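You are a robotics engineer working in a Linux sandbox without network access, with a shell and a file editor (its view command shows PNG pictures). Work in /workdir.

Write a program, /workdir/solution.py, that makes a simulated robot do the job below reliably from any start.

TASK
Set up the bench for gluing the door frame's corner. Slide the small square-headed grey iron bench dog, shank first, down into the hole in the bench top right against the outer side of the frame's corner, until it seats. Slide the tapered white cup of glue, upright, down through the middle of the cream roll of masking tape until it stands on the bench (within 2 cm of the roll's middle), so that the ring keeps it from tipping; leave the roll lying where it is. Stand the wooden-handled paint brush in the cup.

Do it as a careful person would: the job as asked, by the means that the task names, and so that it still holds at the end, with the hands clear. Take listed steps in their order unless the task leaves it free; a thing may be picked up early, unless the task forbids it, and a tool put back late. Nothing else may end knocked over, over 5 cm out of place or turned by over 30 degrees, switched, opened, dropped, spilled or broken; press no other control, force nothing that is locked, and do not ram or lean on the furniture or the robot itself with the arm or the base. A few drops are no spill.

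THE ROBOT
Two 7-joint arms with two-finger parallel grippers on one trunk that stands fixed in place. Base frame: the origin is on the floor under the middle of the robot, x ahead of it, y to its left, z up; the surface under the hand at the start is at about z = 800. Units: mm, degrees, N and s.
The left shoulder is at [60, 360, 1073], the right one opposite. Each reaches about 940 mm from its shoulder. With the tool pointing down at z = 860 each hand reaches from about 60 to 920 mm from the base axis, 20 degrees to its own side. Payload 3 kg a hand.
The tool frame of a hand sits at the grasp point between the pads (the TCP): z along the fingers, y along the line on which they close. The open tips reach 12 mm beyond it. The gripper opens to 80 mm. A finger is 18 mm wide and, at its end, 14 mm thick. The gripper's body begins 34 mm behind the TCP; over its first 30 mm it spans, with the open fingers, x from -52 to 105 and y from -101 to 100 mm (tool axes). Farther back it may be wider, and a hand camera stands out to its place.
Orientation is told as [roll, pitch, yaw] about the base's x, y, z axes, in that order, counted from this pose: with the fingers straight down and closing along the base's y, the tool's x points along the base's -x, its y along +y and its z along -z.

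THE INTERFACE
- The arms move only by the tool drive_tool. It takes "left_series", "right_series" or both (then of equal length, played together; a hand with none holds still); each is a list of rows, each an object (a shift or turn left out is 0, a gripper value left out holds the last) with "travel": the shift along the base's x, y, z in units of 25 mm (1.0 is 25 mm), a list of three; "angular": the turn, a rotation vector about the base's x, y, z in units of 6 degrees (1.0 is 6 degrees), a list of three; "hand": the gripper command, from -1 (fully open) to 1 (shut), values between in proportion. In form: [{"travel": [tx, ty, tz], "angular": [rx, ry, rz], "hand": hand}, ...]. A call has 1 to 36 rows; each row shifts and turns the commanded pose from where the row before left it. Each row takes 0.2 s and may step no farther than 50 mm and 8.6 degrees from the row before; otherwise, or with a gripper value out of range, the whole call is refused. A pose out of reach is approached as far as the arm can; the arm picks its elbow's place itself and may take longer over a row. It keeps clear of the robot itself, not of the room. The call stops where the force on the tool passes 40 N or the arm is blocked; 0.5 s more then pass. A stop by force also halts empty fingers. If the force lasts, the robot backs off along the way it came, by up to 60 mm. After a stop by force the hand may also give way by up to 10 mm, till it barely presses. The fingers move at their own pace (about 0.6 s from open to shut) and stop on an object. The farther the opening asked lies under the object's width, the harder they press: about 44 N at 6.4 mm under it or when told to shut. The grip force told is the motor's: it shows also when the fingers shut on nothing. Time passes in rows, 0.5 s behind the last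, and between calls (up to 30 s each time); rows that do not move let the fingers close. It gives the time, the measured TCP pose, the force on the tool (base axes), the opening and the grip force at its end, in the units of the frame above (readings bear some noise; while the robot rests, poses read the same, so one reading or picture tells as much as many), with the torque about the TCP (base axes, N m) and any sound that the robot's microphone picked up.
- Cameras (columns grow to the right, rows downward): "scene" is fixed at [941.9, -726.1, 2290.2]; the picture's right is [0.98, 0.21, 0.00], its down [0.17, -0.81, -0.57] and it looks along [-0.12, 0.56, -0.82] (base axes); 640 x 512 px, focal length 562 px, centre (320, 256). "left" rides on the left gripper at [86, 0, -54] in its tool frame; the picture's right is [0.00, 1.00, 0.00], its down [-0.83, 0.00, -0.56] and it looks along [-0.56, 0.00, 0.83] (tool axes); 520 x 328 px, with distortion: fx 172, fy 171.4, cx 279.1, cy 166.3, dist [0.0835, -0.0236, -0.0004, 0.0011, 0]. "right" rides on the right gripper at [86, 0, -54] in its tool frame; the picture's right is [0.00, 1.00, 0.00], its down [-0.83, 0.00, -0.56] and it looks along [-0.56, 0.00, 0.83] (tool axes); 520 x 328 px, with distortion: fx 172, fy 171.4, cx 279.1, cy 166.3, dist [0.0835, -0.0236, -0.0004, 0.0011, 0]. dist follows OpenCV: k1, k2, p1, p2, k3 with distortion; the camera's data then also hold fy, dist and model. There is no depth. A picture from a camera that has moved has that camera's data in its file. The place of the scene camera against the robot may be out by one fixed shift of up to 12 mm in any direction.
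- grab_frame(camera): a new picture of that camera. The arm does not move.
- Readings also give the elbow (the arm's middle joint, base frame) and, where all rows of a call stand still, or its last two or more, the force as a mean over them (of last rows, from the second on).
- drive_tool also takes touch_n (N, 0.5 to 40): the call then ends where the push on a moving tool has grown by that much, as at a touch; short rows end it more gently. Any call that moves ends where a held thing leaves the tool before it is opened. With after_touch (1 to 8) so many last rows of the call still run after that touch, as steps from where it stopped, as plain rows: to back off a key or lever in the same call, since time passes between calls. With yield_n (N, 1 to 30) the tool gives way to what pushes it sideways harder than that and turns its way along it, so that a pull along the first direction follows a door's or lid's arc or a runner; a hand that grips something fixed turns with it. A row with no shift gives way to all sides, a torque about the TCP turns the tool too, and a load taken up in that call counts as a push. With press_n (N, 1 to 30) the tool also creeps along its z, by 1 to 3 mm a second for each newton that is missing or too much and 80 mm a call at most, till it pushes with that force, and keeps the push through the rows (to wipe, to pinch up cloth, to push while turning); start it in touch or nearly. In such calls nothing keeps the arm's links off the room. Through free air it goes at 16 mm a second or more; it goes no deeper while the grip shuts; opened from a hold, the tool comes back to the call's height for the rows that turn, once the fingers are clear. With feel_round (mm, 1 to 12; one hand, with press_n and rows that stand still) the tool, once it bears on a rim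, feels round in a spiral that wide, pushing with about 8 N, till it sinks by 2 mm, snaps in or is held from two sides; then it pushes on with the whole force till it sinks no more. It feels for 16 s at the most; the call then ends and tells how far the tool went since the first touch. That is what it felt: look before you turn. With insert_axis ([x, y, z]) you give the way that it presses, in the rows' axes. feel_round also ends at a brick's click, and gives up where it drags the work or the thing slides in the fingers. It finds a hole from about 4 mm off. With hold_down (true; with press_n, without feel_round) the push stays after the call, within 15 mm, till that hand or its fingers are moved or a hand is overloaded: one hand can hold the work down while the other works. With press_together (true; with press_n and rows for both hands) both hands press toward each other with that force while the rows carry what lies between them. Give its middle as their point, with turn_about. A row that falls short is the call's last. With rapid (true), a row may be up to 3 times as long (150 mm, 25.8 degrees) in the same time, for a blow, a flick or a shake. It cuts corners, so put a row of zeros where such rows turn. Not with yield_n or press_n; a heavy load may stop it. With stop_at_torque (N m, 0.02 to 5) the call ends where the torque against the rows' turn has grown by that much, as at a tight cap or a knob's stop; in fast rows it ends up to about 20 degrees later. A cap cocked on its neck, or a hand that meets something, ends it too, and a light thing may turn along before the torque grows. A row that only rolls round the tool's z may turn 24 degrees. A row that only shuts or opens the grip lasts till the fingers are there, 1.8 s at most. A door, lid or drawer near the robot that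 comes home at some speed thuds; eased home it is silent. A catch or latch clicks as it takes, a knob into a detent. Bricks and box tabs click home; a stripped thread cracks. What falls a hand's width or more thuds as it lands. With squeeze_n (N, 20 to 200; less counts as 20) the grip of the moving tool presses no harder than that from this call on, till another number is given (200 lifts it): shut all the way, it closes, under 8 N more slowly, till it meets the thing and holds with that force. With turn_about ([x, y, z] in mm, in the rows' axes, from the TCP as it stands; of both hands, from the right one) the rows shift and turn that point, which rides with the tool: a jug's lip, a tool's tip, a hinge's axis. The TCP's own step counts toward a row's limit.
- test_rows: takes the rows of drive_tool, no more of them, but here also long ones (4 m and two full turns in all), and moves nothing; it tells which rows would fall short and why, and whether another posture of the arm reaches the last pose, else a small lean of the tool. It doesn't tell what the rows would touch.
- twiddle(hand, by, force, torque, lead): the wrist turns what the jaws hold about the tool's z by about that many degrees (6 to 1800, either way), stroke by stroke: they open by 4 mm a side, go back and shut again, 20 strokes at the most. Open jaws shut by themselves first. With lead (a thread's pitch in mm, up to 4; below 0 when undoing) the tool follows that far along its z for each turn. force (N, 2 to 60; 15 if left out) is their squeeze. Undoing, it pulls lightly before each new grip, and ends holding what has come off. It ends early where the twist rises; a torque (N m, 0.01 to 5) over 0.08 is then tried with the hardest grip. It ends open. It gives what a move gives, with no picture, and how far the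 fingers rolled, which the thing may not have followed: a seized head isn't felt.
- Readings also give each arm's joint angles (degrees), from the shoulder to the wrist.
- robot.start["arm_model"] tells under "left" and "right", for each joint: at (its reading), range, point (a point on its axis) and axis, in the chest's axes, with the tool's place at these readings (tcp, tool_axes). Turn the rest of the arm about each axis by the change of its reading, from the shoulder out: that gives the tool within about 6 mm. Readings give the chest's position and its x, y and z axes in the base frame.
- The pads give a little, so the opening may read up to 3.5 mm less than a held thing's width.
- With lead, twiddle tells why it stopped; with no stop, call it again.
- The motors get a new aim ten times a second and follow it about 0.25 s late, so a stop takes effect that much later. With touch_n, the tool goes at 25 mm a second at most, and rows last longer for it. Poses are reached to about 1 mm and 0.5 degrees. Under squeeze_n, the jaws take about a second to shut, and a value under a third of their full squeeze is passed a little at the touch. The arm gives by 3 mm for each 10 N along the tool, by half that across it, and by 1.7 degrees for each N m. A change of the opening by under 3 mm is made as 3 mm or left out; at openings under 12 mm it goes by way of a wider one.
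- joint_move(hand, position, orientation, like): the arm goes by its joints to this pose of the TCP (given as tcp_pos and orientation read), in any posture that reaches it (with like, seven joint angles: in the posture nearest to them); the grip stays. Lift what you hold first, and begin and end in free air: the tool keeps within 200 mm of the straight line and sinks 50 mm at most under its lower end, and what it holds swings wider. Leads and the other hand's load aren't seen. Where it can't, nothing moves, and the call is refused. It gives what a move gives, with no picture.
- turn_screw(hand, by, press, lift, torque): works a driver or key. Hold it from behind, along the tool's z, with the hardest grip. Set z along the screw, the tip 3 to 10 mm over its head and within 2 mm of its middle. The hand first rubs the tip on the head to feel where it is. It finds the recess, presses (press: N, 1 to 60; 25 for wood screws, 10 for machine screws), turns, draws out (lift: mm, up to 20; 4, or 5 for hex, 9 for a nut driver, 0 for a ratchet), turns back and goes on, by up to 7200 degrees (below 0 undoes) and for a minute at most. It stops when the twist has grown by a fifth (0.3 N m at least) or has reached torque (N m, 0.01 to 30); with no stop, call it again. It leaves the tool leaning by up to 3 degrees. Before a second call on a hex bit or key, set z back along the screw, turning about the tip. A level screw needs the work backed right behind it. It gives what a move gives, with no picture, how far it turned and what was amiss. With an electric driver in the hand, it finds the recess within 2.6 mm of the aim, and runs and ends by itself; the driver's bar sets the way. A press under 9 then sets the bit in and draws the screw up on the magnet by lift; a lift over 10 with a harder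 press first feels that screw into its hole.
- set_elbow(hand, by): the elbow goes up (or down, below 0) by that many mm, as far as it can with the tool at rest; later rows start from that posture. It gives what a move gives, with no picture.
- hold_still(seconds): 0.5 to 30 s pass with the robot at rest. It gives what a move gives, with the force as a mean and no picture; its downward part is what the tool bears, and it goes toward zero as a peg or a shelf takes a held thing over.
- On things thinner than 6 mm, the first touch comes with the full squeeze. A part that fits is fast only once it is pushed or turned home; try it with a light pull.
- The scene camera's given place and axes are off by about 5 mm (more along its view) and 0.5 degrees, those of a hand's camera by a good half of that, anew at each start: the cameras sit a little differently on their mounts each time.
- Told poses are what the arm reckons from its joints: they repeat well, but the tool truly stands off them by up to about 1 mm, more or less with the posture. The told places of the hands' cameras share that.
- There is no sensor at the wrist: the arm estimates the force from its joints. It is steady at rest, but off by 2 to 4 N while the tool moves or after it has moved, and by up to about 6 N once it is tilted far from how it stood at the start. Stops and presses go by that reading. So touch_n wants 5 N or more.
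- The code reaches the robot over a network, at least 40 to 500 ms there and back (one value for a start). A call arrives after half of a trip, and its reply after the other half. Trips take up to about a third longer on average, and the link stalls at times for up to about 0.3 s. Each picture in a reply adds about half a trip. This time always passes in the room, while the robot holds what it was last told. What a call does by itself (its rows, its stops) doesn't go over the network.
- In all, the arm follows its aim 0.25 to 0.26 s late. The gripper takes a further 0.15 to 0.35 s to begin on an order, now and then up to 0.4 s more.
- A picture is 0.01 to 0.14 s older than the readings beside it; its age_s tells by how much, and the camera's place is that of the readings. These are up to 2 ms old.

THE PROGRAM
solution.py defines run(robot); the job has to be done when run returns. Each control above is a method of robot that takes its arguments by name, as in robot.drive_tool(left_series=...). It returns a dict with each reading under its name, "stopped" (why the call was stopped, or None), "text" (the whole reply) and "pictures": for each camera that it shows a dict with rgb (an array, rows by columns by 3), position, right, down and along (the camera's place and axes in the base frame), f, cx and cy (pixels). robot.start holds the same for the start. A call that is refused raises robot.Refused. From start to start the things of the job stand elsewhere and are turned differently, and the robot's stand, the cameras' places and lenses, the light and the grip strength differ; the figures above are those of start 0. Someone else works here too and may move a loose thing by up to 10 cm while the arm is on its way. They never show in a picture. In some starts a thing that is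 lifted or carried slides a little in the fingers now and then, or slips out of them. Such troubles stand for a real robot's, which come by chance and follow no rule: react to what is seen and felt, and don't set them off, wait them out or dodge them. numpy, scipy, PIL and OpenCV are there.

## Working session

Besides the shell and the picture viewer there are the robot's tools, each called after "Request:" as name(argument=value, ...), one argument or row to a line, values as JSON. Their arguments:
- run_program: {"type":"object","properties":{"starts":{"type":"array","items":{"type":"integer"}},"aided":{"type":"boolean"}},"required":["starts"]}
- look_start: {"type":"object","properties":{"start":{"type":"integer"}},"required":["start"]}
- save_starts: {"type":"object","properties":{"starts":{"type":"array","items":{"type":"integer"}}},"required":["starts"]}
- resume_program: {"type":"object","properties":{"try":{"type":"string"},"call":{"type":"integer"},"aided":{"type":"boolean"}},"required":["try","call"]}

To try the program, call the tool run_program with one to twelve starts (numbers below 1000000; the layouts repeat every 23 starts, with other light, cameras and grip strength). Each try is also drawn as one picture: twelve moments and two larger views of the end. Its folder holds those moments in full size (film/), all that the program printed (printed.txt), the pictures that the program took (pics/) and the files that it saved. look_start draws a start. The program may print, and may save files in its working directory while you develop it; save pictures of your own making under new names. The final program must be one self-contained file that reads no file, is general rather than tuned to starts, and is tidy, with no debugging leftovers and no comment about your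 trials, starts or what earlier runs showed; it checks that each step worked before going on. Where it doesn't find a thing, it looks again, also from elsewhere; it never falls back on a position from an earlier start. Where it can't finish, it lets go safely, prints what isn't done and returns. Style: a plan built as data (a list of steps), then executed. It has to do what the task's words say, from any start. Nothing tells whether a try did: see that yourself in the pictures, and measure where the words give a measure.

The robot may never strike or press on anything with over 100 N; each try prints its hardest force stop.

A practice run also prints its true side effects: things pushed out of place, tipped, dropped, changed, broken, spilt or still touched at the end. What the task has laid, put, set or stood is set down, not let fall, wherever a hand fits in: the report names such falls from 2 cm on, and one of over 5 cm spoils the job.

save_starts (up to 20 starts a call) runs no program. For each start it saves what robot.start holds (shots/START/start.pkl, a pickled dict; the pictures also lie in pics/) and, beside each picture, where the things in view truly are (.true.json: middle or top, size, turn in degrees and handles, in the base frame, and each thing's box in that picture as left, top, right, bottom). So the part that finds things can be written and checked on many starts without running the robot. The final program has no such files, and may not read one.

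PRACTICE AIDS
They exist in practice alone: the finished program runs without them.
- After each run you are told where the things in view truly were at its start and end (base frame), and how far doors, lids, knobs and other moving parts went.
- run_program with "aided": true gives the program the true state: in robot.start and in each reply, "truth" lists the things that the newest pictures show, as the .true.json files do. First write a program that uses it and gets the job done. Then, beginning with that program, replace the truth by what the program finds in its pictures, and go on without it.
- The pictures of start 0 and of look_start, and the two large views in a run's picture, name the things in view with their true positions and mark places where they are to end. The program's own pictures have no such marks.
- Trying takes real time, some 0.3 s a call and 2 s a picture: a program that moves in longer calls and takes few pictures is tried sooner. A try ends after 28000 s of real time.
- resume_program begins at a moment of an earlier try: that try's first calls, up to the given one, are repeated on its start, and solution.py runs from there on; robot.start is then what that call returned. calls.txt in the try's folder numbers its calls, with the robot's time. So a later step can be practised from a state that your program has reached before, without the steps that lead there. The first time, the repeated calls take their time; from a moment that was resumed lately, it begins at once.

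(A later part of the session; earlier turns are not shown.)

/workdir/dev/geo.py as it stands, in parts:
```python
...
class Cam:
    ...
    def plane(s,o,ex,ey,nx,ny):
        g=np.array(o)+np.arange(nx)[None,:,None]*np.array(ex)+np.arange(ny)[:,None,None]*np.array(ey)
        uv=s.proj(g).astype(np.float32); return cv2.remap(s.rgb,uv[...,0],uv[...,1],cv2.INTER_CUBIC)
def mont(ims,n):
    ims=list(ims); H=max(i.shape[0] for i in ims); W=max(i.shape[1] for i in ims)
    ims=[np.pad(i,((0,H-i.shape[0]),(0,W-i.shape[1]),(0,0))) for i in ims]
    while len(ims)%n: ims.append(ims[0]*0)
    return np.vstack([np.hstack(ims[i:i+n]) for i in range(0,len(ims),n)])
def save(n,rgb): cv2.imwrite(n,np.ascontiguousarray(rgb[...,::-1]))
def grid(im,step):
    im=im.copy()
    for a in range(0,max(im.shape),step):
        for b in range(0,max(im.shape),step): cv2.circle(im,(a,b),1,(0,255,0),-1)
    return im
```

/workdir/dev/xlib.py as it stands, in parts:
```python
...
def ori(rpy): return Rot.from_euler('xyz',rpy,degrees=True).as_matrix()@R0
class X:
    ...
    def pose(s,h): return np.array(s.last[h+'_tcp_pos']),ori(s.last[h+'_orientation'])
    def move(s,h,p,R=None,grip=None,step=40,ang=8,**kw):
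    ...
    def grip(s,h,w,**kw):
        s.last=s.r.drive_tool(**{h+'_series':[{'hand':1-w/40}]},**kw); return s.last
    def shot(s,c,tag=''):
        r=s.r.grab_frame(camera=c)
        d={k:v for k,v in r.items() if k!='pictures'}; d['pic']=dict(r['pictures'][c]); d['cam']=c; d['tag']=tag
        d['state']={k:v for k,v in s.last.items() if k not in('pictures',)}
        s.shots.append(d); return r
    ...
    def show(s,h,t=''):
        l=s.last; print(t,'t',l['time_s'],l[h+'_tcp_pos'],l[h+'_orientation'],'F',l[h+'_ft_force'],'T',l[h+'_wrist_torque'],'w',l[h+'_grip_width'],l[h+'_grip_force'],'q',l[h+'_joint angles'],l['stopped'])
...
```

```bash
cd /workdir; cat $(ls -d runs/* | tail -1)/printed.txt | cut -c1-260
```

```text
 t 1.9 [453.7, -259.2, 930.2] [0.1, 11.9, 21.0] F [-1.9, 0.9, 1.9] T [-0.14, -0.04, -0.03] w 52.1 0.1 q [11.7, -4.9, 3.1, 145.4, -1.2, 51.3, -5.4] None
 t 4.3 [454.7, -258.3, 866.2] [0.0, 11.9, 20.9] F [-2.6, 0.1, 1.3] T [-0.05, -0.15, 0.17] w 52.1 0.0 q [11.5, 4.1, 3.1, 146.8, -2.2, 40.9, -4.3] None
gripped t 6.9 [454.7, -258.3, 866.3] [0.0, 11.8, 20.9] F [-2.4, 0.1, 1.1] T [-0.03, -0.15, 0.16] w 27.9 44.0 q [11.5, 4.1, 3.1, 146.8, -2.2, 40.9, -4.4] None
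lifted t 9.3 [453.5, -259.1, 959.6] [0.1, 11.9, 20.9] F [-1.4, -0.5, -4.4] T [0.02, -0.01, -0.09] w 27.9 44.2 q [11.5, -8.4, 3.3, 144.2, -0.9, 56.1, -5.6] None
over t 14.1 [598.1, -80.0, 929.4] [0.0, 11.9, 0.2] F [-1.3, 0.6, -2.0] T [-0.11, -0.05, -0.02] w 27.9 43.8 q [19.4, 25.0, 7.4, 104.0, 2.4, 61.9, 25.0] None
   truth {'name': 'iron bench dog', 'centre': [597.0, -80.0, 901.0], 'size': [28.0, 28.0, 75.0], 'yaw': 0.0, 'tilt': 0, 'foot_top_z': [863.0, 938.0]}
   truth {'name': 'dog hole', 'top': [598.0, -80.0, 760.0], 'size': [22.0, 22.0], 'yaw': -90.0}
 t 17.7 [598.0, -80.6, 930.9] [0.0, 12.0, 59.5] F [-1.5, 1.0, -2.1] T [-0.14, -0.2, 0.05] w 27.9 43.2 q [17.2, 25.1, 13.2, 104.2, -12.9, 62.4, -22.7] None
 t 22.1 [597.7, -80.0, 928.8] [-0.2, 12.0, -59.4] F [-2.0, 0.1, -2.5] T [-0.03, -0.13, -0.02] w 27.9 44.0 q [23.3, 20.5, 1.7, 112.8, 15.0, 49.0, 74.3] None
 t 25.2 [597.3, -80.3, 880.0] [-0.1, 12.1, -0.7] F [-1.0, 0.3, -1.9] T [-0.05, -0.06, 0.12] w 27.9 44.3 q [19.2, 29.4, 7.7, 105.2, 1.9, 56.6, 25.8] None
start t 27.9 [598.2, -80.2, 872.3] [-0.2, 12.3, -0.2] F [-1.6, 0.5, -2.1] T [-0.13, 0.06, 0.02] w 27.9 44.0 q [19.2, 30.3, 7.7, 104.9, 1.7, 56.1, 25.3] None
try 0 0 t 30.6 [598.0, -80.3, 856.3] [0.0, 11.8, -0.2] F [-1.7, -0.1, -1.9] T [-0.08, 0.0, -0.01] w 27.9 44.5 q [19.3, 31.7, 7.6, 105.5, 1.5, 53.7, 25.3] None
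start t 34.4 [596.7, -79.9, 871.9] [-0.1, 12.1, 0.0] F [-1.8, -0.3, -2.6] T [-0.11, 0.01, -0.06] w 27.9 43.7 q [19.3, 30.1, 7.7, 105.4, 1.6, 55.6, 25.3] None
try -1 0 t 36.8 [597.3, -79.6, 856.4] [-0.1, 12.0, 0.0] F [-1.2, -0.3, -2.3] T [-0.11, -0.06, 0.0] w 27.9 44.0 q [19.4, 31.7, 7.6, 105.4, 1.5, 54.0, 25.3] None
start t 40.7 [595.8, -80.1, 871.2] [-0.4, 12.2, 0.0] F [-1.8, -1.7, -2.6] T [0.13, -0.1, 0.09] w 27.9 44.2 q [19.4, 30.2, 7.7, 105.3, 1.5, 55.8, 25.4] None
STOP stopped in row 5 (right hand): the force on the tool changed by as much as was asked; the commanded pose now lies on the row's line, as far along as the tool got
try -2 0 t 42.7 [595.7, -80.3, 866.5] [-0.4, 12.2, 0.0] F [-3.2, 0.2, -2.1] T [-0.08, -0.18, 0.2] w 27.9 44.0 q [19.4, 30.6, 7.7, 105.4, 1.4, 55.3, 25.4] stopped in row 5 (right hand): the force on the tool changed by as much as was asked; the commanded pose n
start t 46.1 [598.3, -79.0, 871.9] [0.1, 12.4, -0.5] F [-1.9, -0.4, -3.3] T [-0.02, -0.01, -0.05] w 27.9 43.8 q [19.1, 30.5, 7.8, 104.8, 2.0, 56.0, 25.4] None
try 0 1 t 48.7 [598.4, -78.6, 856.1] [-0.1, 11.8, 0.0] F [-2.2, -0.5, -1.5] T [-0.01, -0.13, 0.12] w 27.9 44.7 q [19.4, 31.9, 7.6, 105.1, 1.4, 53.9, 25.3] None
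start t 52.5 [597.5, -78.3, 872.0] [0.3, 12.5, 0.1] F [-2.1, 0.3, -2.4] T [-0.04, -0.1, 0.03] w 27.9 44.2 q [19.0, 30.5, 8.0, 104.8, 2.1, 56.1, 24.9] None
STOP stopped in row 6 (right hand): the force on the tool changed by as much as was asked; the commanded pose now lies on the row's line, as far along as the tool got
try 0 2 t 54.5 [598.7, -78.1, 866.5] [-0.1, 11.9, 0.0] F [-0.7, -0.2, -2.9] T [-0.07, 0.09, 0.17] w 27.9 43.7 q [19.4, 30.9, 7.7, 105.0, 1.5, 55.0, 25.4] stopped in row 6 (right hand): the force on the tool changed by as much as was asked; the commanded pose n
start t 59.5 [598.1, -76.6, 870.5] [-0.1, 11.9, 0.0] F [-1.7, 0.4, -3.0] T [-0.21, 0.06, 0.06] w 27.9 43.9 q [19.5, 30.5, 7.7, 105.0, 1.5, 55.4, 25.6] None
STOP stopped in row 5 (right hand): the force on the tool changed by as much as was asked; the commanded pose now lies on the row's line, as far along as the tool got
try 0 3 t 61.5 [597.9, -77.3, 866.4] [-0.1, 11.9, 0.0] F [-0.8, -0.6, -1.0] T [-0.02, 0.02, 0.04] w 27.9 44.2 q [19.5, 30.9, 7.7, 105.0, 1.5, 55.0, 25.5] stopped in row 5 (right hand): the force on the tool changed by as much as was asked; the commanded pose n
start t 64.9 [597.7, -80.7, 872.6] [-0.3, 12.4, 0.0] F [-3.4, 1.2, -3.1] T [-0.07, -0.11, -0.05] w 27.9 44.2 q [19.2, 30.3, 7.7, 104.9, 1.6, 56.2, 25.1] None
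try 0 -1 t 67.5 [597.9, -81.0, 856.5] [-0.1, 11.9, 0.0] F [-2.0, -0.9, -1.4] T [-0.04, -0.23, 0.03] w 27.9 44.3 q [19.3, 31.7, 7.5, 105.4, 1.4, 53.9, 25.1] None
start t 71.3 [597.9, -82.1, 872.0] [-0.2, 11.9, -0.5] F [-2.2, -0.9, -4.1] T [0.02, -0.06, -0.02] w 27.9 43.9 q [19.2, 30.0, 7.6, 105.5, 1.7, 55.4, 25.5] None
STOP stopped in row 5 (right hand): the force on the tool changed by as much as was asked; the commanded pose now lies on the row's line, as far along as the tool got
try 0 -2 t 73.2 [597.9, -82.1, 866.2] [-0.2, 12.0, -0.1] F [-2.0, 0.2, -1.6] T [-0.04, -0.16, 0.15] w 27.9 44.0 q [19.2, 30.6, 7.5, 105.4, 1.5, 55.0, 25.2] stopped in row 5 (right hand): the force on the tool changed by as much as was asked; the commanded pose
start t 76.6 [597.7, -82.6, 873.0] [-0.3, 12.0, -0.1] F [-0.9, 0.2, -3.8] T [0.0, 0.02, -0.06] w 27.9 43.6 q [19.2, 29.9, 7.6, 105.5, 1.5, 55.7, 25.3] None
STOP stopped in row 6 (right hand): the force on the tool changed by as much as was asked; the commanded pose now lies on the row's line, as far along as the tool got
try 0 -3 t 78.7 [597.4, -83.1, 866.3] [0.2, 12.1, 0.5] F [-0.4, -0.4, -1.7] T [-0.07, 0.03, -0.01] w 27.9 44.2 q [18.9, 30.5, 7.8, 105.7, 1.8, 54.9, 24.4] stopped in row 6 (right hand): the force on the tool changed by as much as was asked; the commanded pose 
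.3]
right_elbow: [289.9, -267.1, 1286.2]
right joints allow a turn about the tool's z of: [120.0, -260.0]
the right tool went since the first touch: [2.6, -3.4, -39.9]
chest position: [-0.0, 0.0, 1073.1]
chest axes: [[1.0, 0.0, -0.0001], [0.0, 1.0, 0.0], [0.0001, 0.0, 1.0]]
stopped in row 5 (right hand): it sank and bears again, or is held from two sides; the commanded pose is now the measured one
felt t 90.4 [597.1, -80.4, 826.4] [-0.2, 11.9, -0.1] F [-1.7, -0.3, -2.5] T [-0.04, -0.26, 0.07] w 27.9 43.9 q [19.6, 34.8, 7.3, 105.4, 1.1, 50.8, 25.3] stopped in row 5 (right hand): it sank and bears again, or is held from two sides; the commanded pose is no
   truth {'name': 'iron bench dog', 'centre': [596.0, -81.0, 798.0], 'size': [28.0, 28.0, 75.0], 'yaw': 0.0, 'tilt': 0, 'foot_top_z': [760.0, 835.0]}
   truth {'name': 'dog hole', 'top': [598.0, -80.0, 760.0], 'size': [22.0, 22.0], 'yaw': -90.0}
pressed t 95.5 [598.1, -79.9, 826.4] [0.0, 11.8, 0.0] F [-4.3, -1.1, 7.0] T [-0.02, -0.22, 0.16] w 27.9 44.6 q [19.5, 34.9, 7.4, 105.2, 1.2, 50.8, 25.1] None
   truth {'name': 'iron bench dog', 'centre': [597.0, -80.0, 797.0], 'size': [28.0, 28.0, 75.0], 'yaw': 0.0, 'tilt': 0, 'foot_top_z': [760.0, 835.0]}
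   truth {'name': 'dog hole', 'top': [598.0, -80.0, 760.0], 'size': [22.0, 22.0], 'yaw': -90.0}
   truth {'name': 'iron bench dog', 'centre': [597.0, -80.0, 797.0], 'size': [28.0, 28.0, 75.0], 'yaw': 0.0, 'tilt': 0, 'foot_top_z': [760.0, 835.0]}
   truth {'name': 'dog hole', 'top': [598.0, -80.0, 760.0], 'size': [22.0, 22.0], 'yaw': -90.0}
 t 106.2 [455.2, -54.6, 960.1] [-7.7, -0.1, 0.2] F [-1.1, 0.9, -0.9] T [-0.18, -0.03, -0.09] w 35.5 0.0 q [24.1, 10.5, 21.6, 125.2, 2.2, 39.5, 43.7] None
 t 109.0 [454.7, -54.2, 860.1] [-8.2, -0.1, -0.3] F [0.3, 0.7, -1.6] T [-0.17, 0.12, 0.0] w 35.5 0.0 q [26.2, 22.2, 18.9, 127.0, -2.5, 26.2, 45.3] None
gripped t 111.0 [454.6, -54.3, 860.5] [-8.2, -0.1, -0.4] F [0.4, 0.6, -1.5] T [-0.19, 0.12, -0.01] w 4.6 43.5 q [26.3, 22.1, 18.9, 127.0, -2.5, 26.2, 45.3] None
   truth {'name': 'glue cup', 'centre': [454.0, -89.0, 838.0], 'size': [78.0, 76.0, 75.0], 'yaw': 170.0, 'tilt': 1, 'foot_top_z': [800.0, 877.0]}
lifted t 114.1 [455.4, -53.9, 919.8] [-8.2, 0.3, 0.0] F [0.6, 0.0, -2.0] T [-0.03, 0.06, -0.17] w 4.6 44.4 q [24.4, 14.9, 21.0, 126.5, 1.3, 34.0, 43.6] None
   truth {'name': 'glue cup', 'centre': [455.0, -89.0, 894.0], 'size': [78.0, 76.0, 75.0], 'yaw': 171.0, 'tilt': 1, 'foot_top_z': [856.0, 933.0]}
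over t 122.8 [778.6, 337.3, 919.6] [-8.0, -0.1, 0.3] F [-0.1, -0.2, -1.7] T [-0.03, -0.03, -0.1] w 4.6 43.6 q [-5.5, 39.4, 7.3, 83.9, 4.1, 56.8, -1.8] None
   truth {'name': 'glue cup', 'centre': [779.0, 302.0, 894.0], 'size': [78.0, 76.0, 75.0], 'yaw': 171.0, 'tilt': 1, 'foot_top_z': [855.0, 932.0]}
STOP stopped in row 17 (left hand): the force on the tool changed by as much as was asked; the commanded pose now lies on the row's line, as far along as the tool got
down t 128.4 [777.3, 338.9, 864.0] [-7.9, 0.0, -0.2] F [0.4, -0.7, -0.9] T [0.03, 0.06, -0.04] w 4.6 43.8 q [-5.4, 43.9, 7.0, 84.9, 3.9, 51.5, -2.9] stopped in row 17 (left hand): the force on the tool changed by as much as was asked; the commanded pose now li
   truth {'name': 'glue cup', 'centre': [777.0, 304.0, 838.0], 'size': [78.0, 76.0, 75.0], 'yaw': 170.0, 'tilt': 1, 'foot_top_z': [800.0, 876.0]}
   truth {'name': 'glue cup', 'centre': [777.0, 303.0, 838.0], 'size': [78.0, 76.0, 75.0], 'yaw': 170.0, 'tilt': 0, 'foot_top_z': [800.0, 875.0]}
   truth {'name': 'masking tape', 'centre': [777.0, 303.0, 812.0], 'size': [112.0, 112.0, 25.0], 'yaw': -90.0, 'tilt': 0, 'foot_top_z': [800.0, 825.0]}
   truth {'name': 'tape measure', 'centre': [537.0, -440.0, 833.0], 'size': [72.0, 32.0, 67.0], 'yaw': -90.0, 'tilt': 1, 'foot_top_z': [800.0, 867.0]}
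```

```bash
cd /workdir/dev; cat > kin.py <<'E'
import numpy as np
from scipy.spatial.transform import Rotation as Rot
class Kin:
    def __init__(s,start,h):
        m=start['arm_model'][h]; C=np.array(start['chest axes']).T; o=np.array(start['chest position'])
        s.at=np.array(m['at']); s.lo,s.hi=np.array(m['range']).T
        s.pt=np.array(m['point'])@C.T+o; a=np.array(m['axis'])@C.T; s.ax=a/np.linalg.norm(a,axis=1)[:,None]
        s.tcp=C@np.array(m['tcp'])+o; s.R=C@np.array(m['tool_axes']).T
    def fk(s,q):
        Rs=Rot.from_rotvec(s.ax*np.radians(q-s.at)[:,None]).as_matrix()
        R=np.eye(3); t=np.zeros(3); P=[];A=[]
        for Ri,p,a in zip(Rs,s.pt,s.ax):
            P.append(R@p+t); A.append(R@a); t=t+R@(p-Ri@p); R=R@Ri
        return R@s.tcp+t,R@s.R,np.array(P),np.array(A)
    def ik(s,p,R,q0,rest=None,margin=8):
        q=np.array(q0,float); lo,hi=s.lo+margin,s.hi-margin
        for it in range(60):
            p1,R1,P,A=s.fk(q)
            e=np.r_[(p-p1)/300,Rot.from_matrix(R@R1.T).as_rotvec()]
            J=np.r_[np.cross(A,p1-P).T/300,A.T]
            w=np.clip(np.minimum(q-lo,hi-q)/15,0.02,1)
            Ji=(w[:,None]*J.T)@np.linalg.inv((J*w)@J.T+1e-3*np.eye(6))
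            d=Ji@e
            if rest is not None and it<30: d+=(np.eye(7)-Ji@J)@(np.radians(rest-q)*np.array([1,.3,1,.1,.3,.1,.05]))*.5
            elif np.linalg.norm(e)<3e-3: return q
            q=np.clip(q+np.degrees(d*min(1,.4/np.abs(d).max())),lo,hi)
        return None
E
cat > t3.py <<'E'
import pickle,json,numpy as np,time
from xlib import ori
from kin import *
np.set_printoptions(precision=0,suppress=True,linewidth=200)
st=pickle.load(open('../shots/0/start.pkl','rb'))
K=Kin(st,'left')
print(K.fk(np.array([-5.5, 39.4, 7.3, 83.9, 4.1, 56.8, -1.8]))[0])
rest=np.array([0,0,0,120,0,60,-45.])
def sols(p,R):
    out=[]
    for q7 in(-170,-45,80):
        for q3 in (0,):
            q0=rest.copy(); q0[6]=q7; q0[2]=q3
            q=K.ik(p,R,q0,rest)
            if q is not None and not any(np.abs(q-o).max()<10 for o in out): out.append(q)
    return out
for s in range(23):
    t={o['name']:o for o in json.load(open(f'../shots/{s}/pics/000_scene.true.json'))['things']}
    b=t['paint brush']; p=np.array(b['handles'][0]); p[2]=816
    print(s,p,b['yaw'])
    for th in(35,15):
        R=ori([0,th,b['yaw']+180]); print('    ',th,*sols(p,R))
for p in([777,303,950],[641,475,950],[662,223,950],[800,450,950]):
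    for az in(-60,-30,0,30,60):
        print(p,az,*sols(np.array(p),ori([0,-50,az])))
E
time python3 t3.py
```

```text
[779. 337. 920.]
0 [516. 199. 816.] 173.0
     35 [ 10.  32.   8. 113.   2.  70.   9.]
     15 [ 10.  22.   9. 129.  -0.  43.  12.]
1 [419. -50. 816.] 135.0
     35 [ 31.  43.  20.  96. -11.  79.  11.]
     15 [ 28.  31.  21. 116. -13.  51.  12.]
2 [491. 429. 816.] 34.0
     35 [  -9.   14.   -2.  145. -132.   17.  -27.]
     15 [  -2.   14.  -14.  151.  -56.    1. -105.]
3 [290. 335. 816.] 107.0
     35
     15
4 [367. 261. 816.] -151.0
     35 [  4.  10.   5. 150.  26.  51.  16.]
     15 [  8.   3.   8. 162.  22.  28.  25.]
5 [509. 304. 816.] 137.0
     35 [  8.  26.   5. 123. -21.  64. -15.]
     15 [  5.  18.   3. 137. -15.  39. -21.]
6 [565. 369. 816.] 109.0
     35 [  7.  27.   1. 123. -39.  55. -33.]
     15 [  3.  22.  -1. 131. -24.  35. -49.]
7 [614.  35. 816.] 118.0
     35 [ 29.  57.  10.  68. -23.  89. -18.]
     15 [ 22.  43.  12.  92. -18.  60. -19.]
8 [521.  51. 816.] 131.0
     35 [ 24.  43.  14.  94. -16.  80.  -3.]
     15 [ 21.  32.  15. 114. -15.  51.  -4.]
9 [568. 209. 816.] -76.0
     35 [  4.  23.   9. 132.  74.  29.  48.]
     15 [ -59.   60.   67.  129.  -71.   40. -200.] [  7.  23.  10. 134.  30.  19.  91.]
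10 [566. 476. 816.] 145.0
     35 [ -1.  33.  -5. 112. -22.  65. -27.]
     15 [ -4.  25.  -6. 125. -12.  41. -35.]
11 [567. 251. 816.] 146.0
     35 [ 11.  36.   6. 105. -14.  74. -10.]
     15 [  8.  26.   5. 122. -11.  46. -13.]
12 [390.  92. 816.] 64.0
     35 [ 27.  19.  21. 138. -52.  53. -25.]
     15 [ 22.  14.  18. 146. -39.  31. -41.]
13 [380. 354. 816.] 124.0
     35 [  6.   9.   4. 152. -33.  50. -17.]
     15 [  1.   2.   1. 163. -28.  27. -28.]
14 [427. 386. 816.] 29.0
     35 [  -4.    7.   -1.  156. -138.   21.  -19.]
     15 [  48.   14.  -56.  166.  -37.   -9. -120.] [ -7.   9.  -8. 156. -89.   2. -77.]
15 [597. 401. 816.] -82.0
     35 [ -9.  27.  -3. 123.  54.  47.  42.]
     15 [ -5.  24.  -1. 128.  31.  31.  65.]
16 [508. 389. 816.] 116.0
     35 [  5.  21.   0. 132. -38.  53. -28.]
     15 [  1.  16.  -2. 141. -25.  32. -43.]
17 [606. 215. 816.] 85.0
     35 [ 16.  33.   7. 113. -46.  57. -39.]
     15 [ 12.  28.   6. 120. -29.  38. -55.]
18 [653. 250. 816.] 66.0
     35 [ 14.  33.   3. 113. -58.  45. -51.]
     15 [  9.  31.   3. 116. -30.  33. -77.]
19 [570. 402. 816.] 79.0
     35 [  4.  23.  -2. 132. -64.  38. -43.]
     15 [  1.  21.  -5. 135. -33.  24. -74.]
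20 [466. 473. 816.] -29.0
     35 [ 102.  -32. -145.  155.  -58.  -19. -199.] [ -63.   29.   21.  152.  -70.  -25. -184.] [ -9.  12.  -8. 150. 106.  27.  33.]
     15 [  66.  -76. -105.  149.  -96.   55. -175.] [ -78.   23.   47.  154.  -44.    4. -199.] [ -7.  12.  -3. 151.  64.  11.  79.]
21 [541. 506. 816.] -120.0
     35 [-14.  32.  -9. 114.  27.  68.  19.]
     15 [-10.  23.  -8. 128.  20.  42.  25.]
22 [244. 163. 816.] -55.0
     35
     15 [ 48.   4.   8. 160. 153.  -1.  27.]
[777, 303, 950] -60 [  -6.   32.    5.  100.   68.   44. -112.]
[777, 303, 950] -30 [   0.   29.    7.  105.   91.   16. -110.] [-43.  44.  49. 115. -11.  -7. -33.]
[777, 303, 950] 0 [  30.   36.  -20.   96.  125.   -3. -107.] [ 10.  32.  -2. 117.  19. -19. -12.]
[777, 303, 950] 30 [  9.  29.  -4. 105. -84.  25. 109.]
[777, 303, 950] 60 [ 29.  35. -20.  96. -53.  48. 110.]
[641, 475, 950] -60 [ -15.   18.   -8.  120.   67.   59. -128.]
[641, 475, 950] -30 [  -9.   11.   -6.  129.   92.   34. -124.]
[641, 475, 950] 0 [   2.   13.   -9.  125.  136.   10. -140.]
[641, 475, 950] 30 [  38.   21.  -53.  121. -138.    2. -198.] [ 37.  24. -39. 141.  29. -25.   4.] [ -85.   36.   76.  133. -122.   40.  110.]
[641, 475, 950] 60 [ 61.  32. -71. 131. -52.  15. 109.]
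[662, 223, 950] -60 [   2.   16.    6.  124.   83.   36. -122.]
[662, 223, 950] -30 [  12.   15.    5.  122.  122.   12. -133.] [-23.  24.  27. 135. -35. -25.   5.]
[662, 223, 950] 0 [  73.   34.  -55.  116.  146.    3. -110.] [ -50.   30.   62.  126. -123.   28.  111.]
[662, 223, 950] 30 [ 78.  32. -66. 127. -61.  11. 111.]
[662, 223, 950] 60 [ 73.  33. -55. 117. -36.  43. 111.]
[800, 450, 950] -60 [ -16.   39.   -0.   86.   61.   58. -112.]
[800, 450, 950] -30 [ -10.   32.    2.   99.   79.   28. -106.]
[800, 450, 950] 0 [   1.   35.   -1.   95.  104.    1. -103.] [-20.  35.  12. 111. -15. -15.   2.]
[800, 450, 950] 30 [  30.   57.  -56.   73. -142.  -23. -170.] [ 35.  45. -44. 110.  12.  -6.  29.] [ -1.  33. -10. 100. -86.  12. 104.]
[800, 450, 950] 60 [  7.  35. -10.  95. -64.  41. 107.]
real	0m1.840s
user	0m1.943s
sys	0m0.051s
```

```bash
cd /workdir/dev; cat > t4.py <<'E'
import pickle,json,numpy as np,time
from xlib import ori
from kin import *
np.set_printoptions(precision=0,suppress=True,linewidth=200)
st=pickle.load(open('../shots/0/start.pkl','rb'))
rng=np.random.default_rng(0)
def best(K,p,R,n=40):
    out=[]
    for i in range(n):
        q=K.ik(p,R,rng.uniform(K.lo,K.hi),None,margin=1)
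        if q is None: continue
        P=K.fk(q)[2]
        if P[3,2]<1150: continue
        out.append((np.minimum(q-K.lo,K.hi-q).min(),P[3,2],q))
    out.sort(key=lambda t:-t[0]); return out[0] if out else None
for s in (3,22):
    t={o['name']:o for o in json.load(open(f'../shots/{s}/pics/000_scene.true.json'))['things']}
    b=t['paint brush']; p=np.array(b['handles'][0]); p[2]=816
    print(s,p,b['yaw'])
    for h in('left','right'):
      K=Kin(st,h)
      for th,fl in((35,180),(20,180),(5,180),(-10,0)):
        R=ori([0,th,b['yaw']+fl]); r=best(K,p,R); print('    ',h,th,fl,r and (round(r[0]),round(r[1]),r[2]))
E
time python3 t4.py; python3 -c "
from geo import *
import pickle
save('a.png',mont([pickle.load(open(f'../shots/{s}/start.pkl','rb'))['pictures']['scene']['rgb'] for s in (13,18,21,22)],2))"
```

```text
3 [290. 335. 816.] 107.0
     left 35 180 (9, 1286, array([-77.,  46.,  86., 165., -75.,  82.,   7.]))
     left 20 180 (4, 1311, array([-102.,  -35.,  116.,  149., -149.,  -29.,   93.]))
     left 5 180 (11, 1362, array([  56.,   17.,  -54.,  155., -153.,  -19.,   84.]))
     left -10 0 (11, 1350, array([  66.,   22.,  -59.,  153., -153.,  -22.,  -90.]))
     right 35 180 (28, 1236, array([64., 46., 10., 97., 56., 17., 91.]))
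     right 20 180 (19, 1167, array([-68., -64., 125.,  89.,  82.,  53., 100.]))
     right 5 180 (2, 1211, array([  56.,   51.,   19.,   84.,  -17.,   44., -207.]))
     right -10 0 (51, 1224, array([ 63.,  48.,   9.,  88.,  -1.,  36., -37.]))
22 [244. 163. 816.] -55.0
     left 35 180 (1, 1311, array([ -69.,   38.,   76.,  173., -163.,   25.,  -75.]))
     left 20 180 (9, 1386, array([-46.,  -5., 105., 165., 150.,   7.,  35.]))
     left 5 180 (18, 1369, array([-110.,  -11.,  145.,  154., -146.,  -14.,  -52.]))
     left -10 0 (7, 1385, array([ 67.,   3.,  -0., 167., 109.,  -2., -97.]))
     right 35 180 (60, 1270, array([ 57.,  39.,  24., 104., -41.,  73., -21.]))
     right 20 180 (60, 1301, array([ 59.,  31.,  16., 114., -31.,  52., -29.]))
     right 5 180 (53, 1287, array([ 25.,  38.,  46., 121., -47.,  44., -22.]))
     right -10 0 (30, 1164, array([-41., -69., 108., 116.,  66.,  65.,  89.]))
real	0m5.361s
user	0m5.507s
sys	0m0.040s
```

View /workdir/dev/a.png

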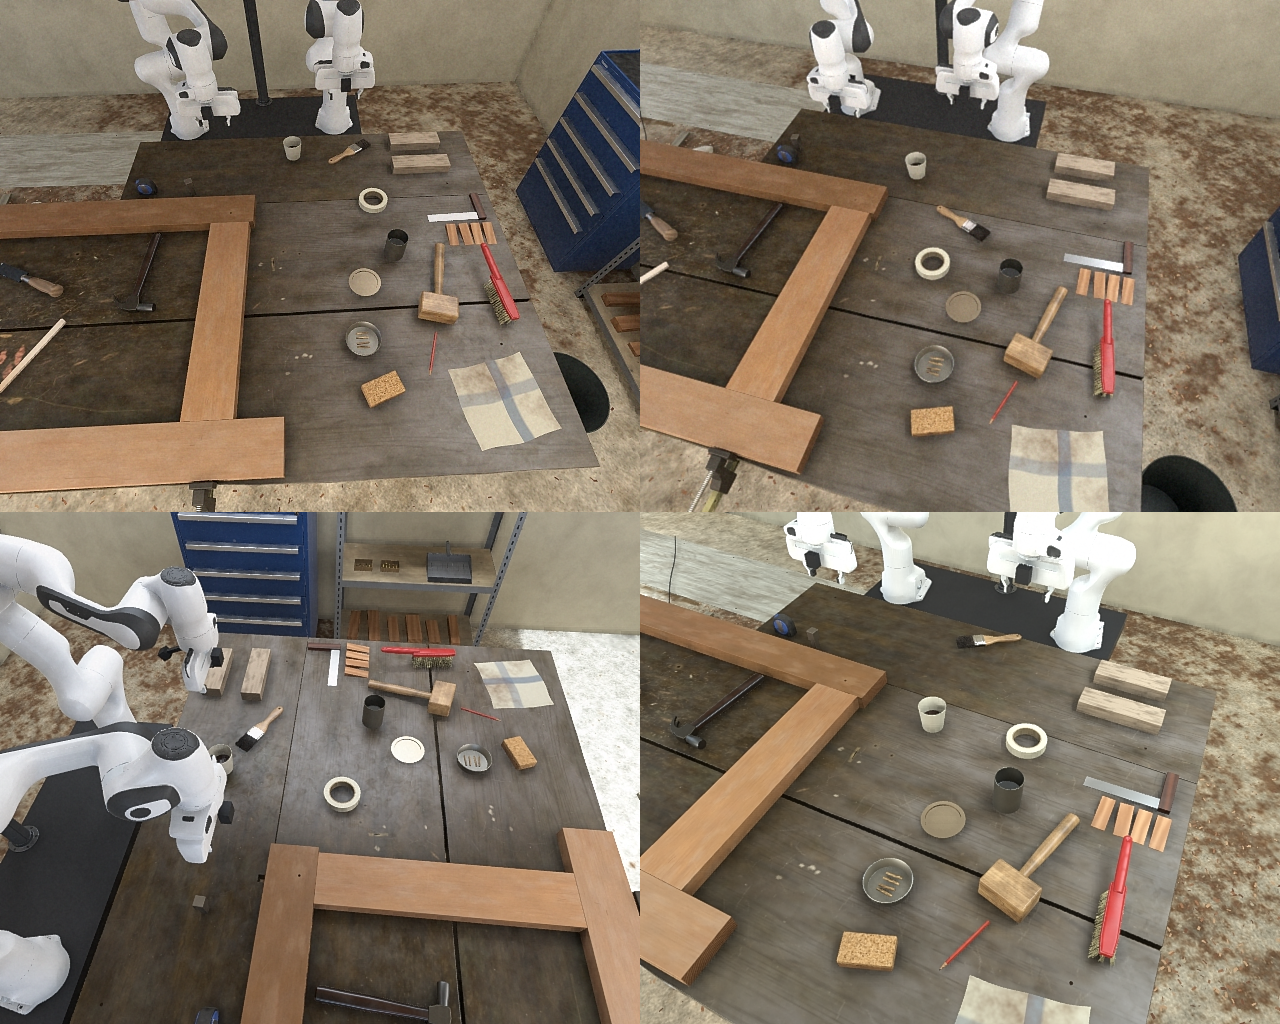

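```bash
cd /workdir/dev; cat > t5.py <<'E'
import pickle,numpy as np
from xlib import ori
from geo import *
S=pickle.load(open('../runs/003_start0/shots.pkl','rb'))
ims=[]
a=np.radians(173); b=np.array([np.cos(a),np.sin(a),0]); n=np.array([-b[1],b[0],0])
for s in (S[12],S[14]):
    c=Cam(s['pic']); r=1/6
    im=c.plane(np.array([452,206,811])-b*125-n*40,b*r,n*r,1500,480)
    ims.append(grid(im,60))
save('a.png',mont(ims,1))
S=pickle.load(open('../runs/005_start0/shots.pkl','rb'))
print([s['tag'] for s in S])
save('b.png',mont([s['pic']['rgb'] for s in S[:8]+S[10:]],4))
E
python3 t5.py
```

```text
['dog pre', 'dog at', 'dog gripped', 'dog lifted', 'dog over', 'dog over', 'dog over', 'dog near', 'felt', 'pressed', 'seated', 'cup pre', 'cup at', 'cup gripped', 'cup lifted', 'cup over', 'cup down', 'cup left']
```

View /workdir/dev/a.png

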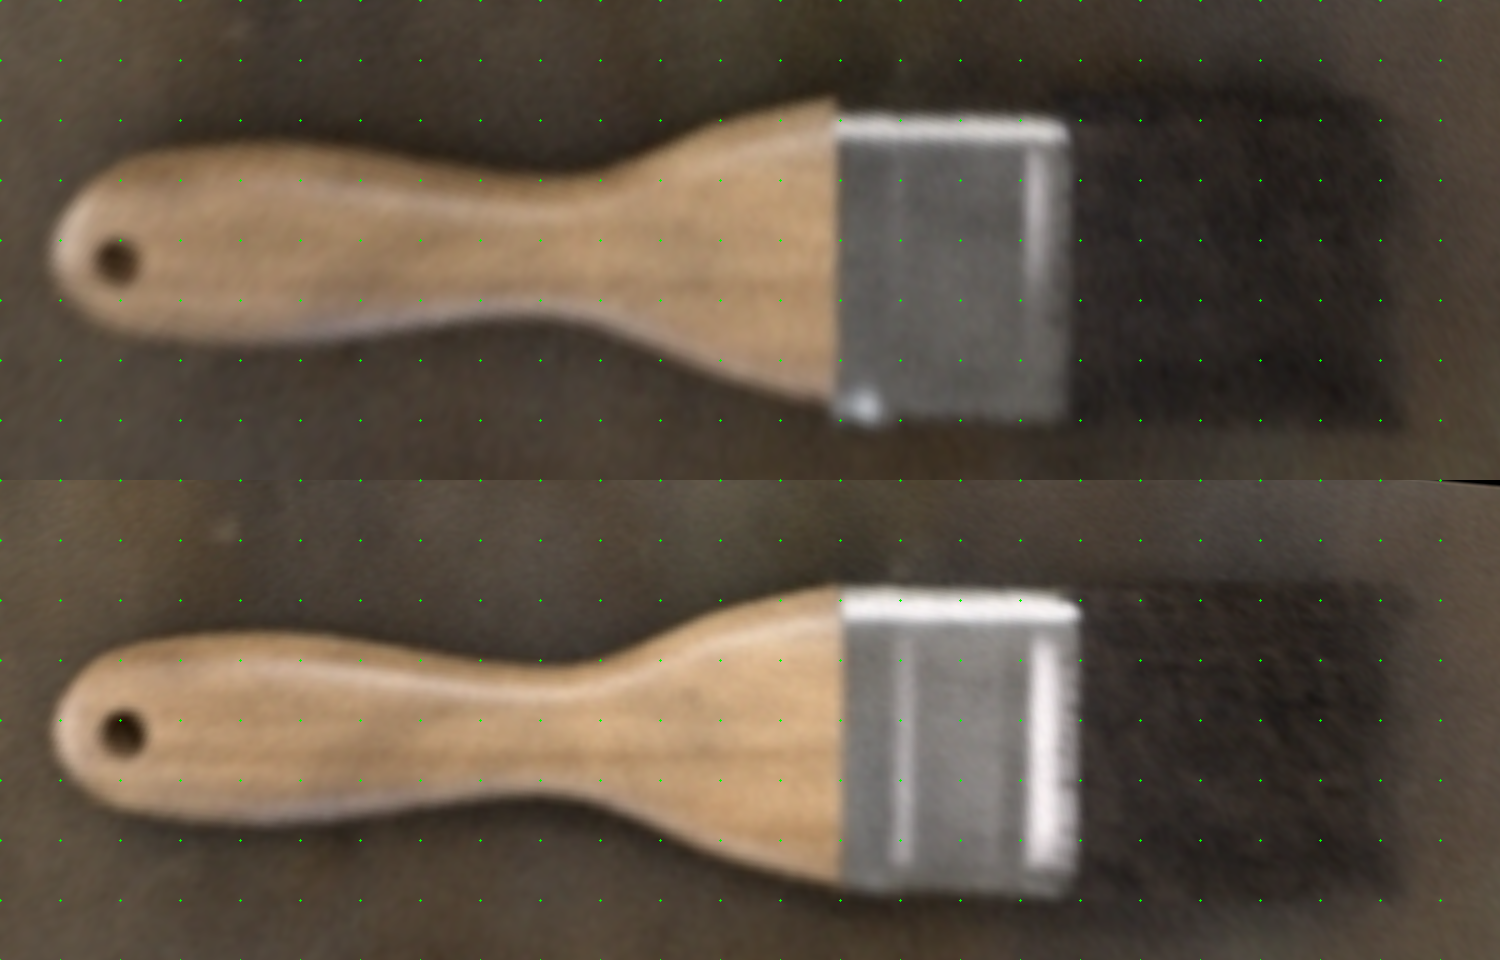

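View /workdir/dev/b.png

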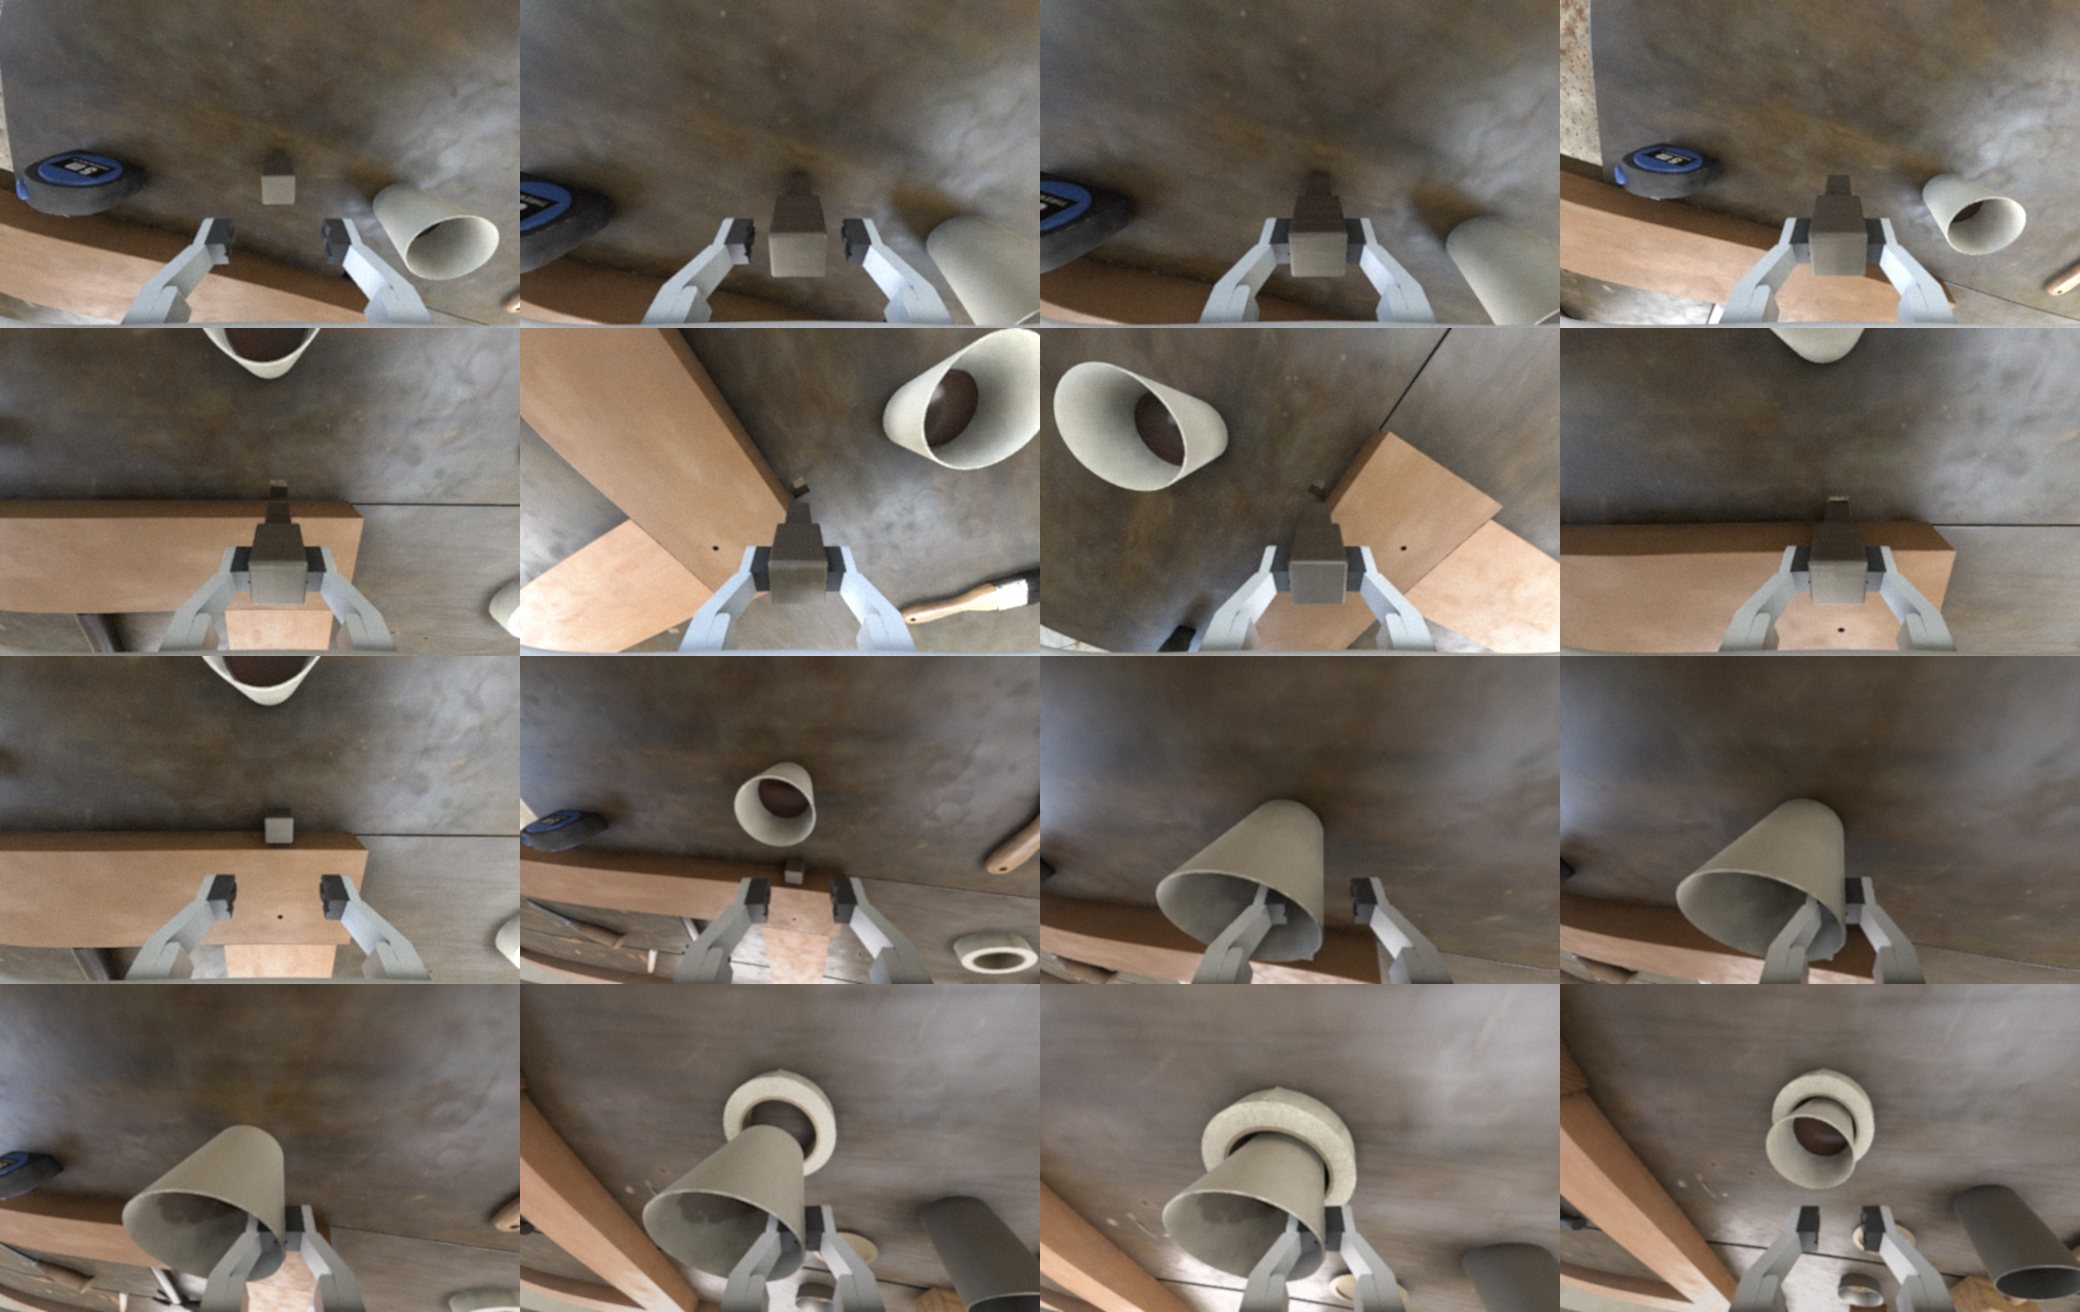

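```bash
cd /workdir/dev; cat > ../solution.py <<E
$(cat xlib.py)
def rot(v): return Rot.from_rotvec(v,degrees=True).as_matrix()
def T(x,*ns):
    r=x.r.grab_frame(camera='scene')
    for o in r['truth']:
        if any(n in o['name'] for n in ns): print('   ',o['name'],o['centre'],o['yaw'],o['tilt'],o['foot_top_z'],o.get('handles'))
def run(robot):
    x=X(robot); h='left'
    def jm(p,rpy,like):
        x.last=robot.joint_move(hand=h,position=list(map(float,p)),orientation=rpy,like=like); x.show(h,'jm')
    x.move(h,[700,303,1050],ori([0,0,0]))
    a=np.radians(173); b=np.array([np.cos(a),np.sin(a),0]); g=np.array([452,206,816])-b*32
    jm(g+[0,0,200],[0,35,-7],[10,25,8,113,2,70,9])
    R=ori([0,35,-7])
    x.move(h,g+[0,0,60],R,grip=50); x.shot(h,'pre')
    x.move(h,g+[0,0,10],R,step=15)
    x.move(h,g-[0,0,6],R,step=2,touch_n=6); x.show(h,'bench')
    p,_=x.pose(h); x.move(h,p+[0,0,1.5],R); x.show(h); x.shot(h,'at')
    x.grip(h,0); x.show(h,'gripped'); T(x,'paint'); x.shot(h,'gripped')
    x.move(h,g+[0,0,60],R,step=10); x.show(h,'lifted'); T(x,'paint');x.shot(h,'lifted')
    x.move(h,g+[0,0,280],R,step=25)
    jm([777,303,1090],[0,-55,-60],[-6,25,5,100,68,44,-112]); T(x,'paint'); x.shot(h,'upright')
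    R=ori([0,-55,-60])
    x.move('right',[620,60,1000],ori([0,-20,60])); x.show('right'); x.shot('right')
    x.move(h,[777,303,1030],R,step=15); x.show(h); x.shot(h,'over')
    x.move(h,[777,303,940],R,step=4,touch_n=6); x.show(h,'down'); T(x,'paint','cup'); x.shot(h,'down'); x.shot('right')
    x.grip(h,50);  x.last=robot.hold_still(seconds=2); T(x,'paint','cup'); x.shot(h,'released'); x.shot('right')
    p,_=x.pose(h); x.move(h,p-R[:,2]*80,R,step=10); x.last=robot.hold_still(seconds=2); T(x,'paint','cup');x.shot(h,'back'); x.shot('right')
    x.save()
E
tail -3 ../runs/005_start0/calls.txt
```

```text
85 133.5 s grab_frame
86 134.1 s grab_frame
87 134.6 s grab_frame
```

Request:
resume_program(
  try="005_start0",
  call=83,
  aided=true,
)

```text
start 0: the program ran to its end; ended at 184 s after 36 calls; force stops 0; side effects: none; picture: runs/006_start0/film.png
truly, at the start (base frame, mm): iron bench dog middle [454.0, -259.0, 837.0], turned 21.0 degrees; dog hole top [598.0, -80.0, 760.0], turned -90.0 degrees; glue cup middle [455.0, -90.0, 838.0], turned 171.0 degrees; bench end top [1080.0, 550.0, 800.0], turned -90.0 degrees; paint brush middle [452.0, 206.0, 808.0], turned 173.0 degrees; masking tape middle [777.0, 303.0, 812.0], turned -90.0 degrees; tape measure middle [537.0, -440.0, 833.0], turned -90.0 degrees
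truly, at the end (base frame, mm): iron bench dog middle [597.0, -80.0, 797.0], turned 0.0 degrees; glue cup middle [777.0, 303.0, 838.0], turned 170.0 degrees; bench end top [1080.0, 550.0, 800.0], turned -90.0 degrees; paint brush middle [449.0, 124.0, 808.0], turned -174.0 degrees; masking tape middle [777.0, 303.0, 812.0], turned -90.0 degrees; brush water pot middle [890.0, 520.0, 847.0], turned -90.0 degrees; tin lid middle [1010.0, 400.0, 803.0], turned -90.0 degrees; wooden wedge middle [825.0, 751.0, 809.0], turned -2.0 degrees
jm t 134.9 [484.0, 202.0, 1016.4] [0.1, 34.9, -7.0] F [0.1, 0.0, -1.4] T [-0.02, -0.01, -0.24] w 24.5 0.0 q [6.2, 8.5, 11.9, 114.3, 4.7, 91.6, 10.2] None
STOP stopped in row 9 (left hand): the force on the tool changed by as much as was asked; the commanded pose now lies on the row's line, as far along as the tool got
bench t 141.5 [483.9, 201.9, 815.3] [0.0, 35.1, -7.0] F [-0.5, 1.0, -0.4] T [-0.17, -0.02, -0.03] w 50.5 0.1 q [7.7, 28.2, 10.5, 119.7, 1.8, 67.0, 10.3] stopped in row 9 (left hand): the force on the tool changed by as much as was asked; the commanded pose now lies on the row's line, as far along as the tool got
 t 142.5 [483.9, 201.7, 816.3] [0.0, 35.1, -7.0] F [-0.4, 0.3, -1.0] T [-0.1, 0.09, -0.15] w 50.5 0.0 q [7.7, 28.1, 10.5, 119.7, 1.8, 67.1, 10.3] None
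gripped t 144.9 [483.7, 201.9, 817.3] [0.1, 34.8, -7.0] F [-0.6, 0.0, -2.1] T [-0.14, 0.13, -0.09] w 0.0 33.6 q [7.7, 27.8, 10.5, 120.0, 1.7, 66.8, 10.4] None
    paint brush [449.0, 124.0, 808.0] -174.0 0 [800.0, 817.0] [[513.0, 130.0, 808.0]]
lifted t 148.1 [484.0, 202.6, 875.7] [0.1, 34.7, -6.9] F [-0.6, 0.0, -2.4] T [-0.21, 0.18, -0.2] w 0.0 33.6 q [7.2, 20.8, 11.1, 120.2, 2.8, 73.4, 10.2] None
    paint brush [449.0, 124.0, 808.0] -174.0 0 [800.0, 817.0] [[513.0, 130.0, 808.0]]
jm t 155.6 [776.9, 303.1, 1090.5] [0.2, -55.1, -60.2] F [0.5, 0.0, -2.5] T [-0.44, -0.11, 0.13] w 0.0 34.3 q [-4.8, 20.7, 1.2, 98.5, 65.9, 53.2, -102.8] None
    paint brush [449.0, 124.0, 808.0] -174.0 0 [800.0, 817.0] [[513.0, 130.0, 808.0]]
 t 160.3 [620.1, 59.6, 1000.4] [-0.1, -19.9, 60.1] F [-1.8, -1.3, 0.6] T [0.11, -0.06, 0.09] w 50.0 0.1 q [22.8, 22.8, 14.2, 104.9, 4.7, 34.9, -28.5] None
 t 162.7 [776.9, 303.2, 1030.2] [0.1, -55.1, -60.0] F [0.5, 0.4, -1.9] T [-0.37, 0.01, 0.06] w 0.0 33.8 q [-5.5, 24.9, 2.4, 100.2, 69.7, 50.3, -109.3] None
down t 168.7 [776.8, 303.3, 940.0] [0.1, -55.1, -60.1] F [0.9, -0.2, -0.5] T [-0.27, 0.0, 0.07] w 0.0 34.0 q [-6.6, 32.9, 4.4, 100.0, 75.1, 46.9, -118.8] None
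    glue cup [777.0, 303.0, 838.0] 170.0 0 [800.0, 875.0] None
    paint brush [449.0, 124.0, 808.0] -174.0 0 [800.0, 817.0] [[513.0, 130.0, 808.0]]
    glue cup [777.0, 303.0, 838.0] 170.0 0 [800.0, 875.0] None
    paint brush [449.0, 124.0, 808.0] -174.0 0 [800.0, 817.0] [[513.0, 130.0, 808.0]]
    glue cup [777.0, 303.0, 838.0] 170.0 0 [800.0, 875.0] None
    paint brush [449.0, 124.0, 808.0] -174.0 0 [800.0, 817.0] [[513.0, 130.0, 808.0]]
```

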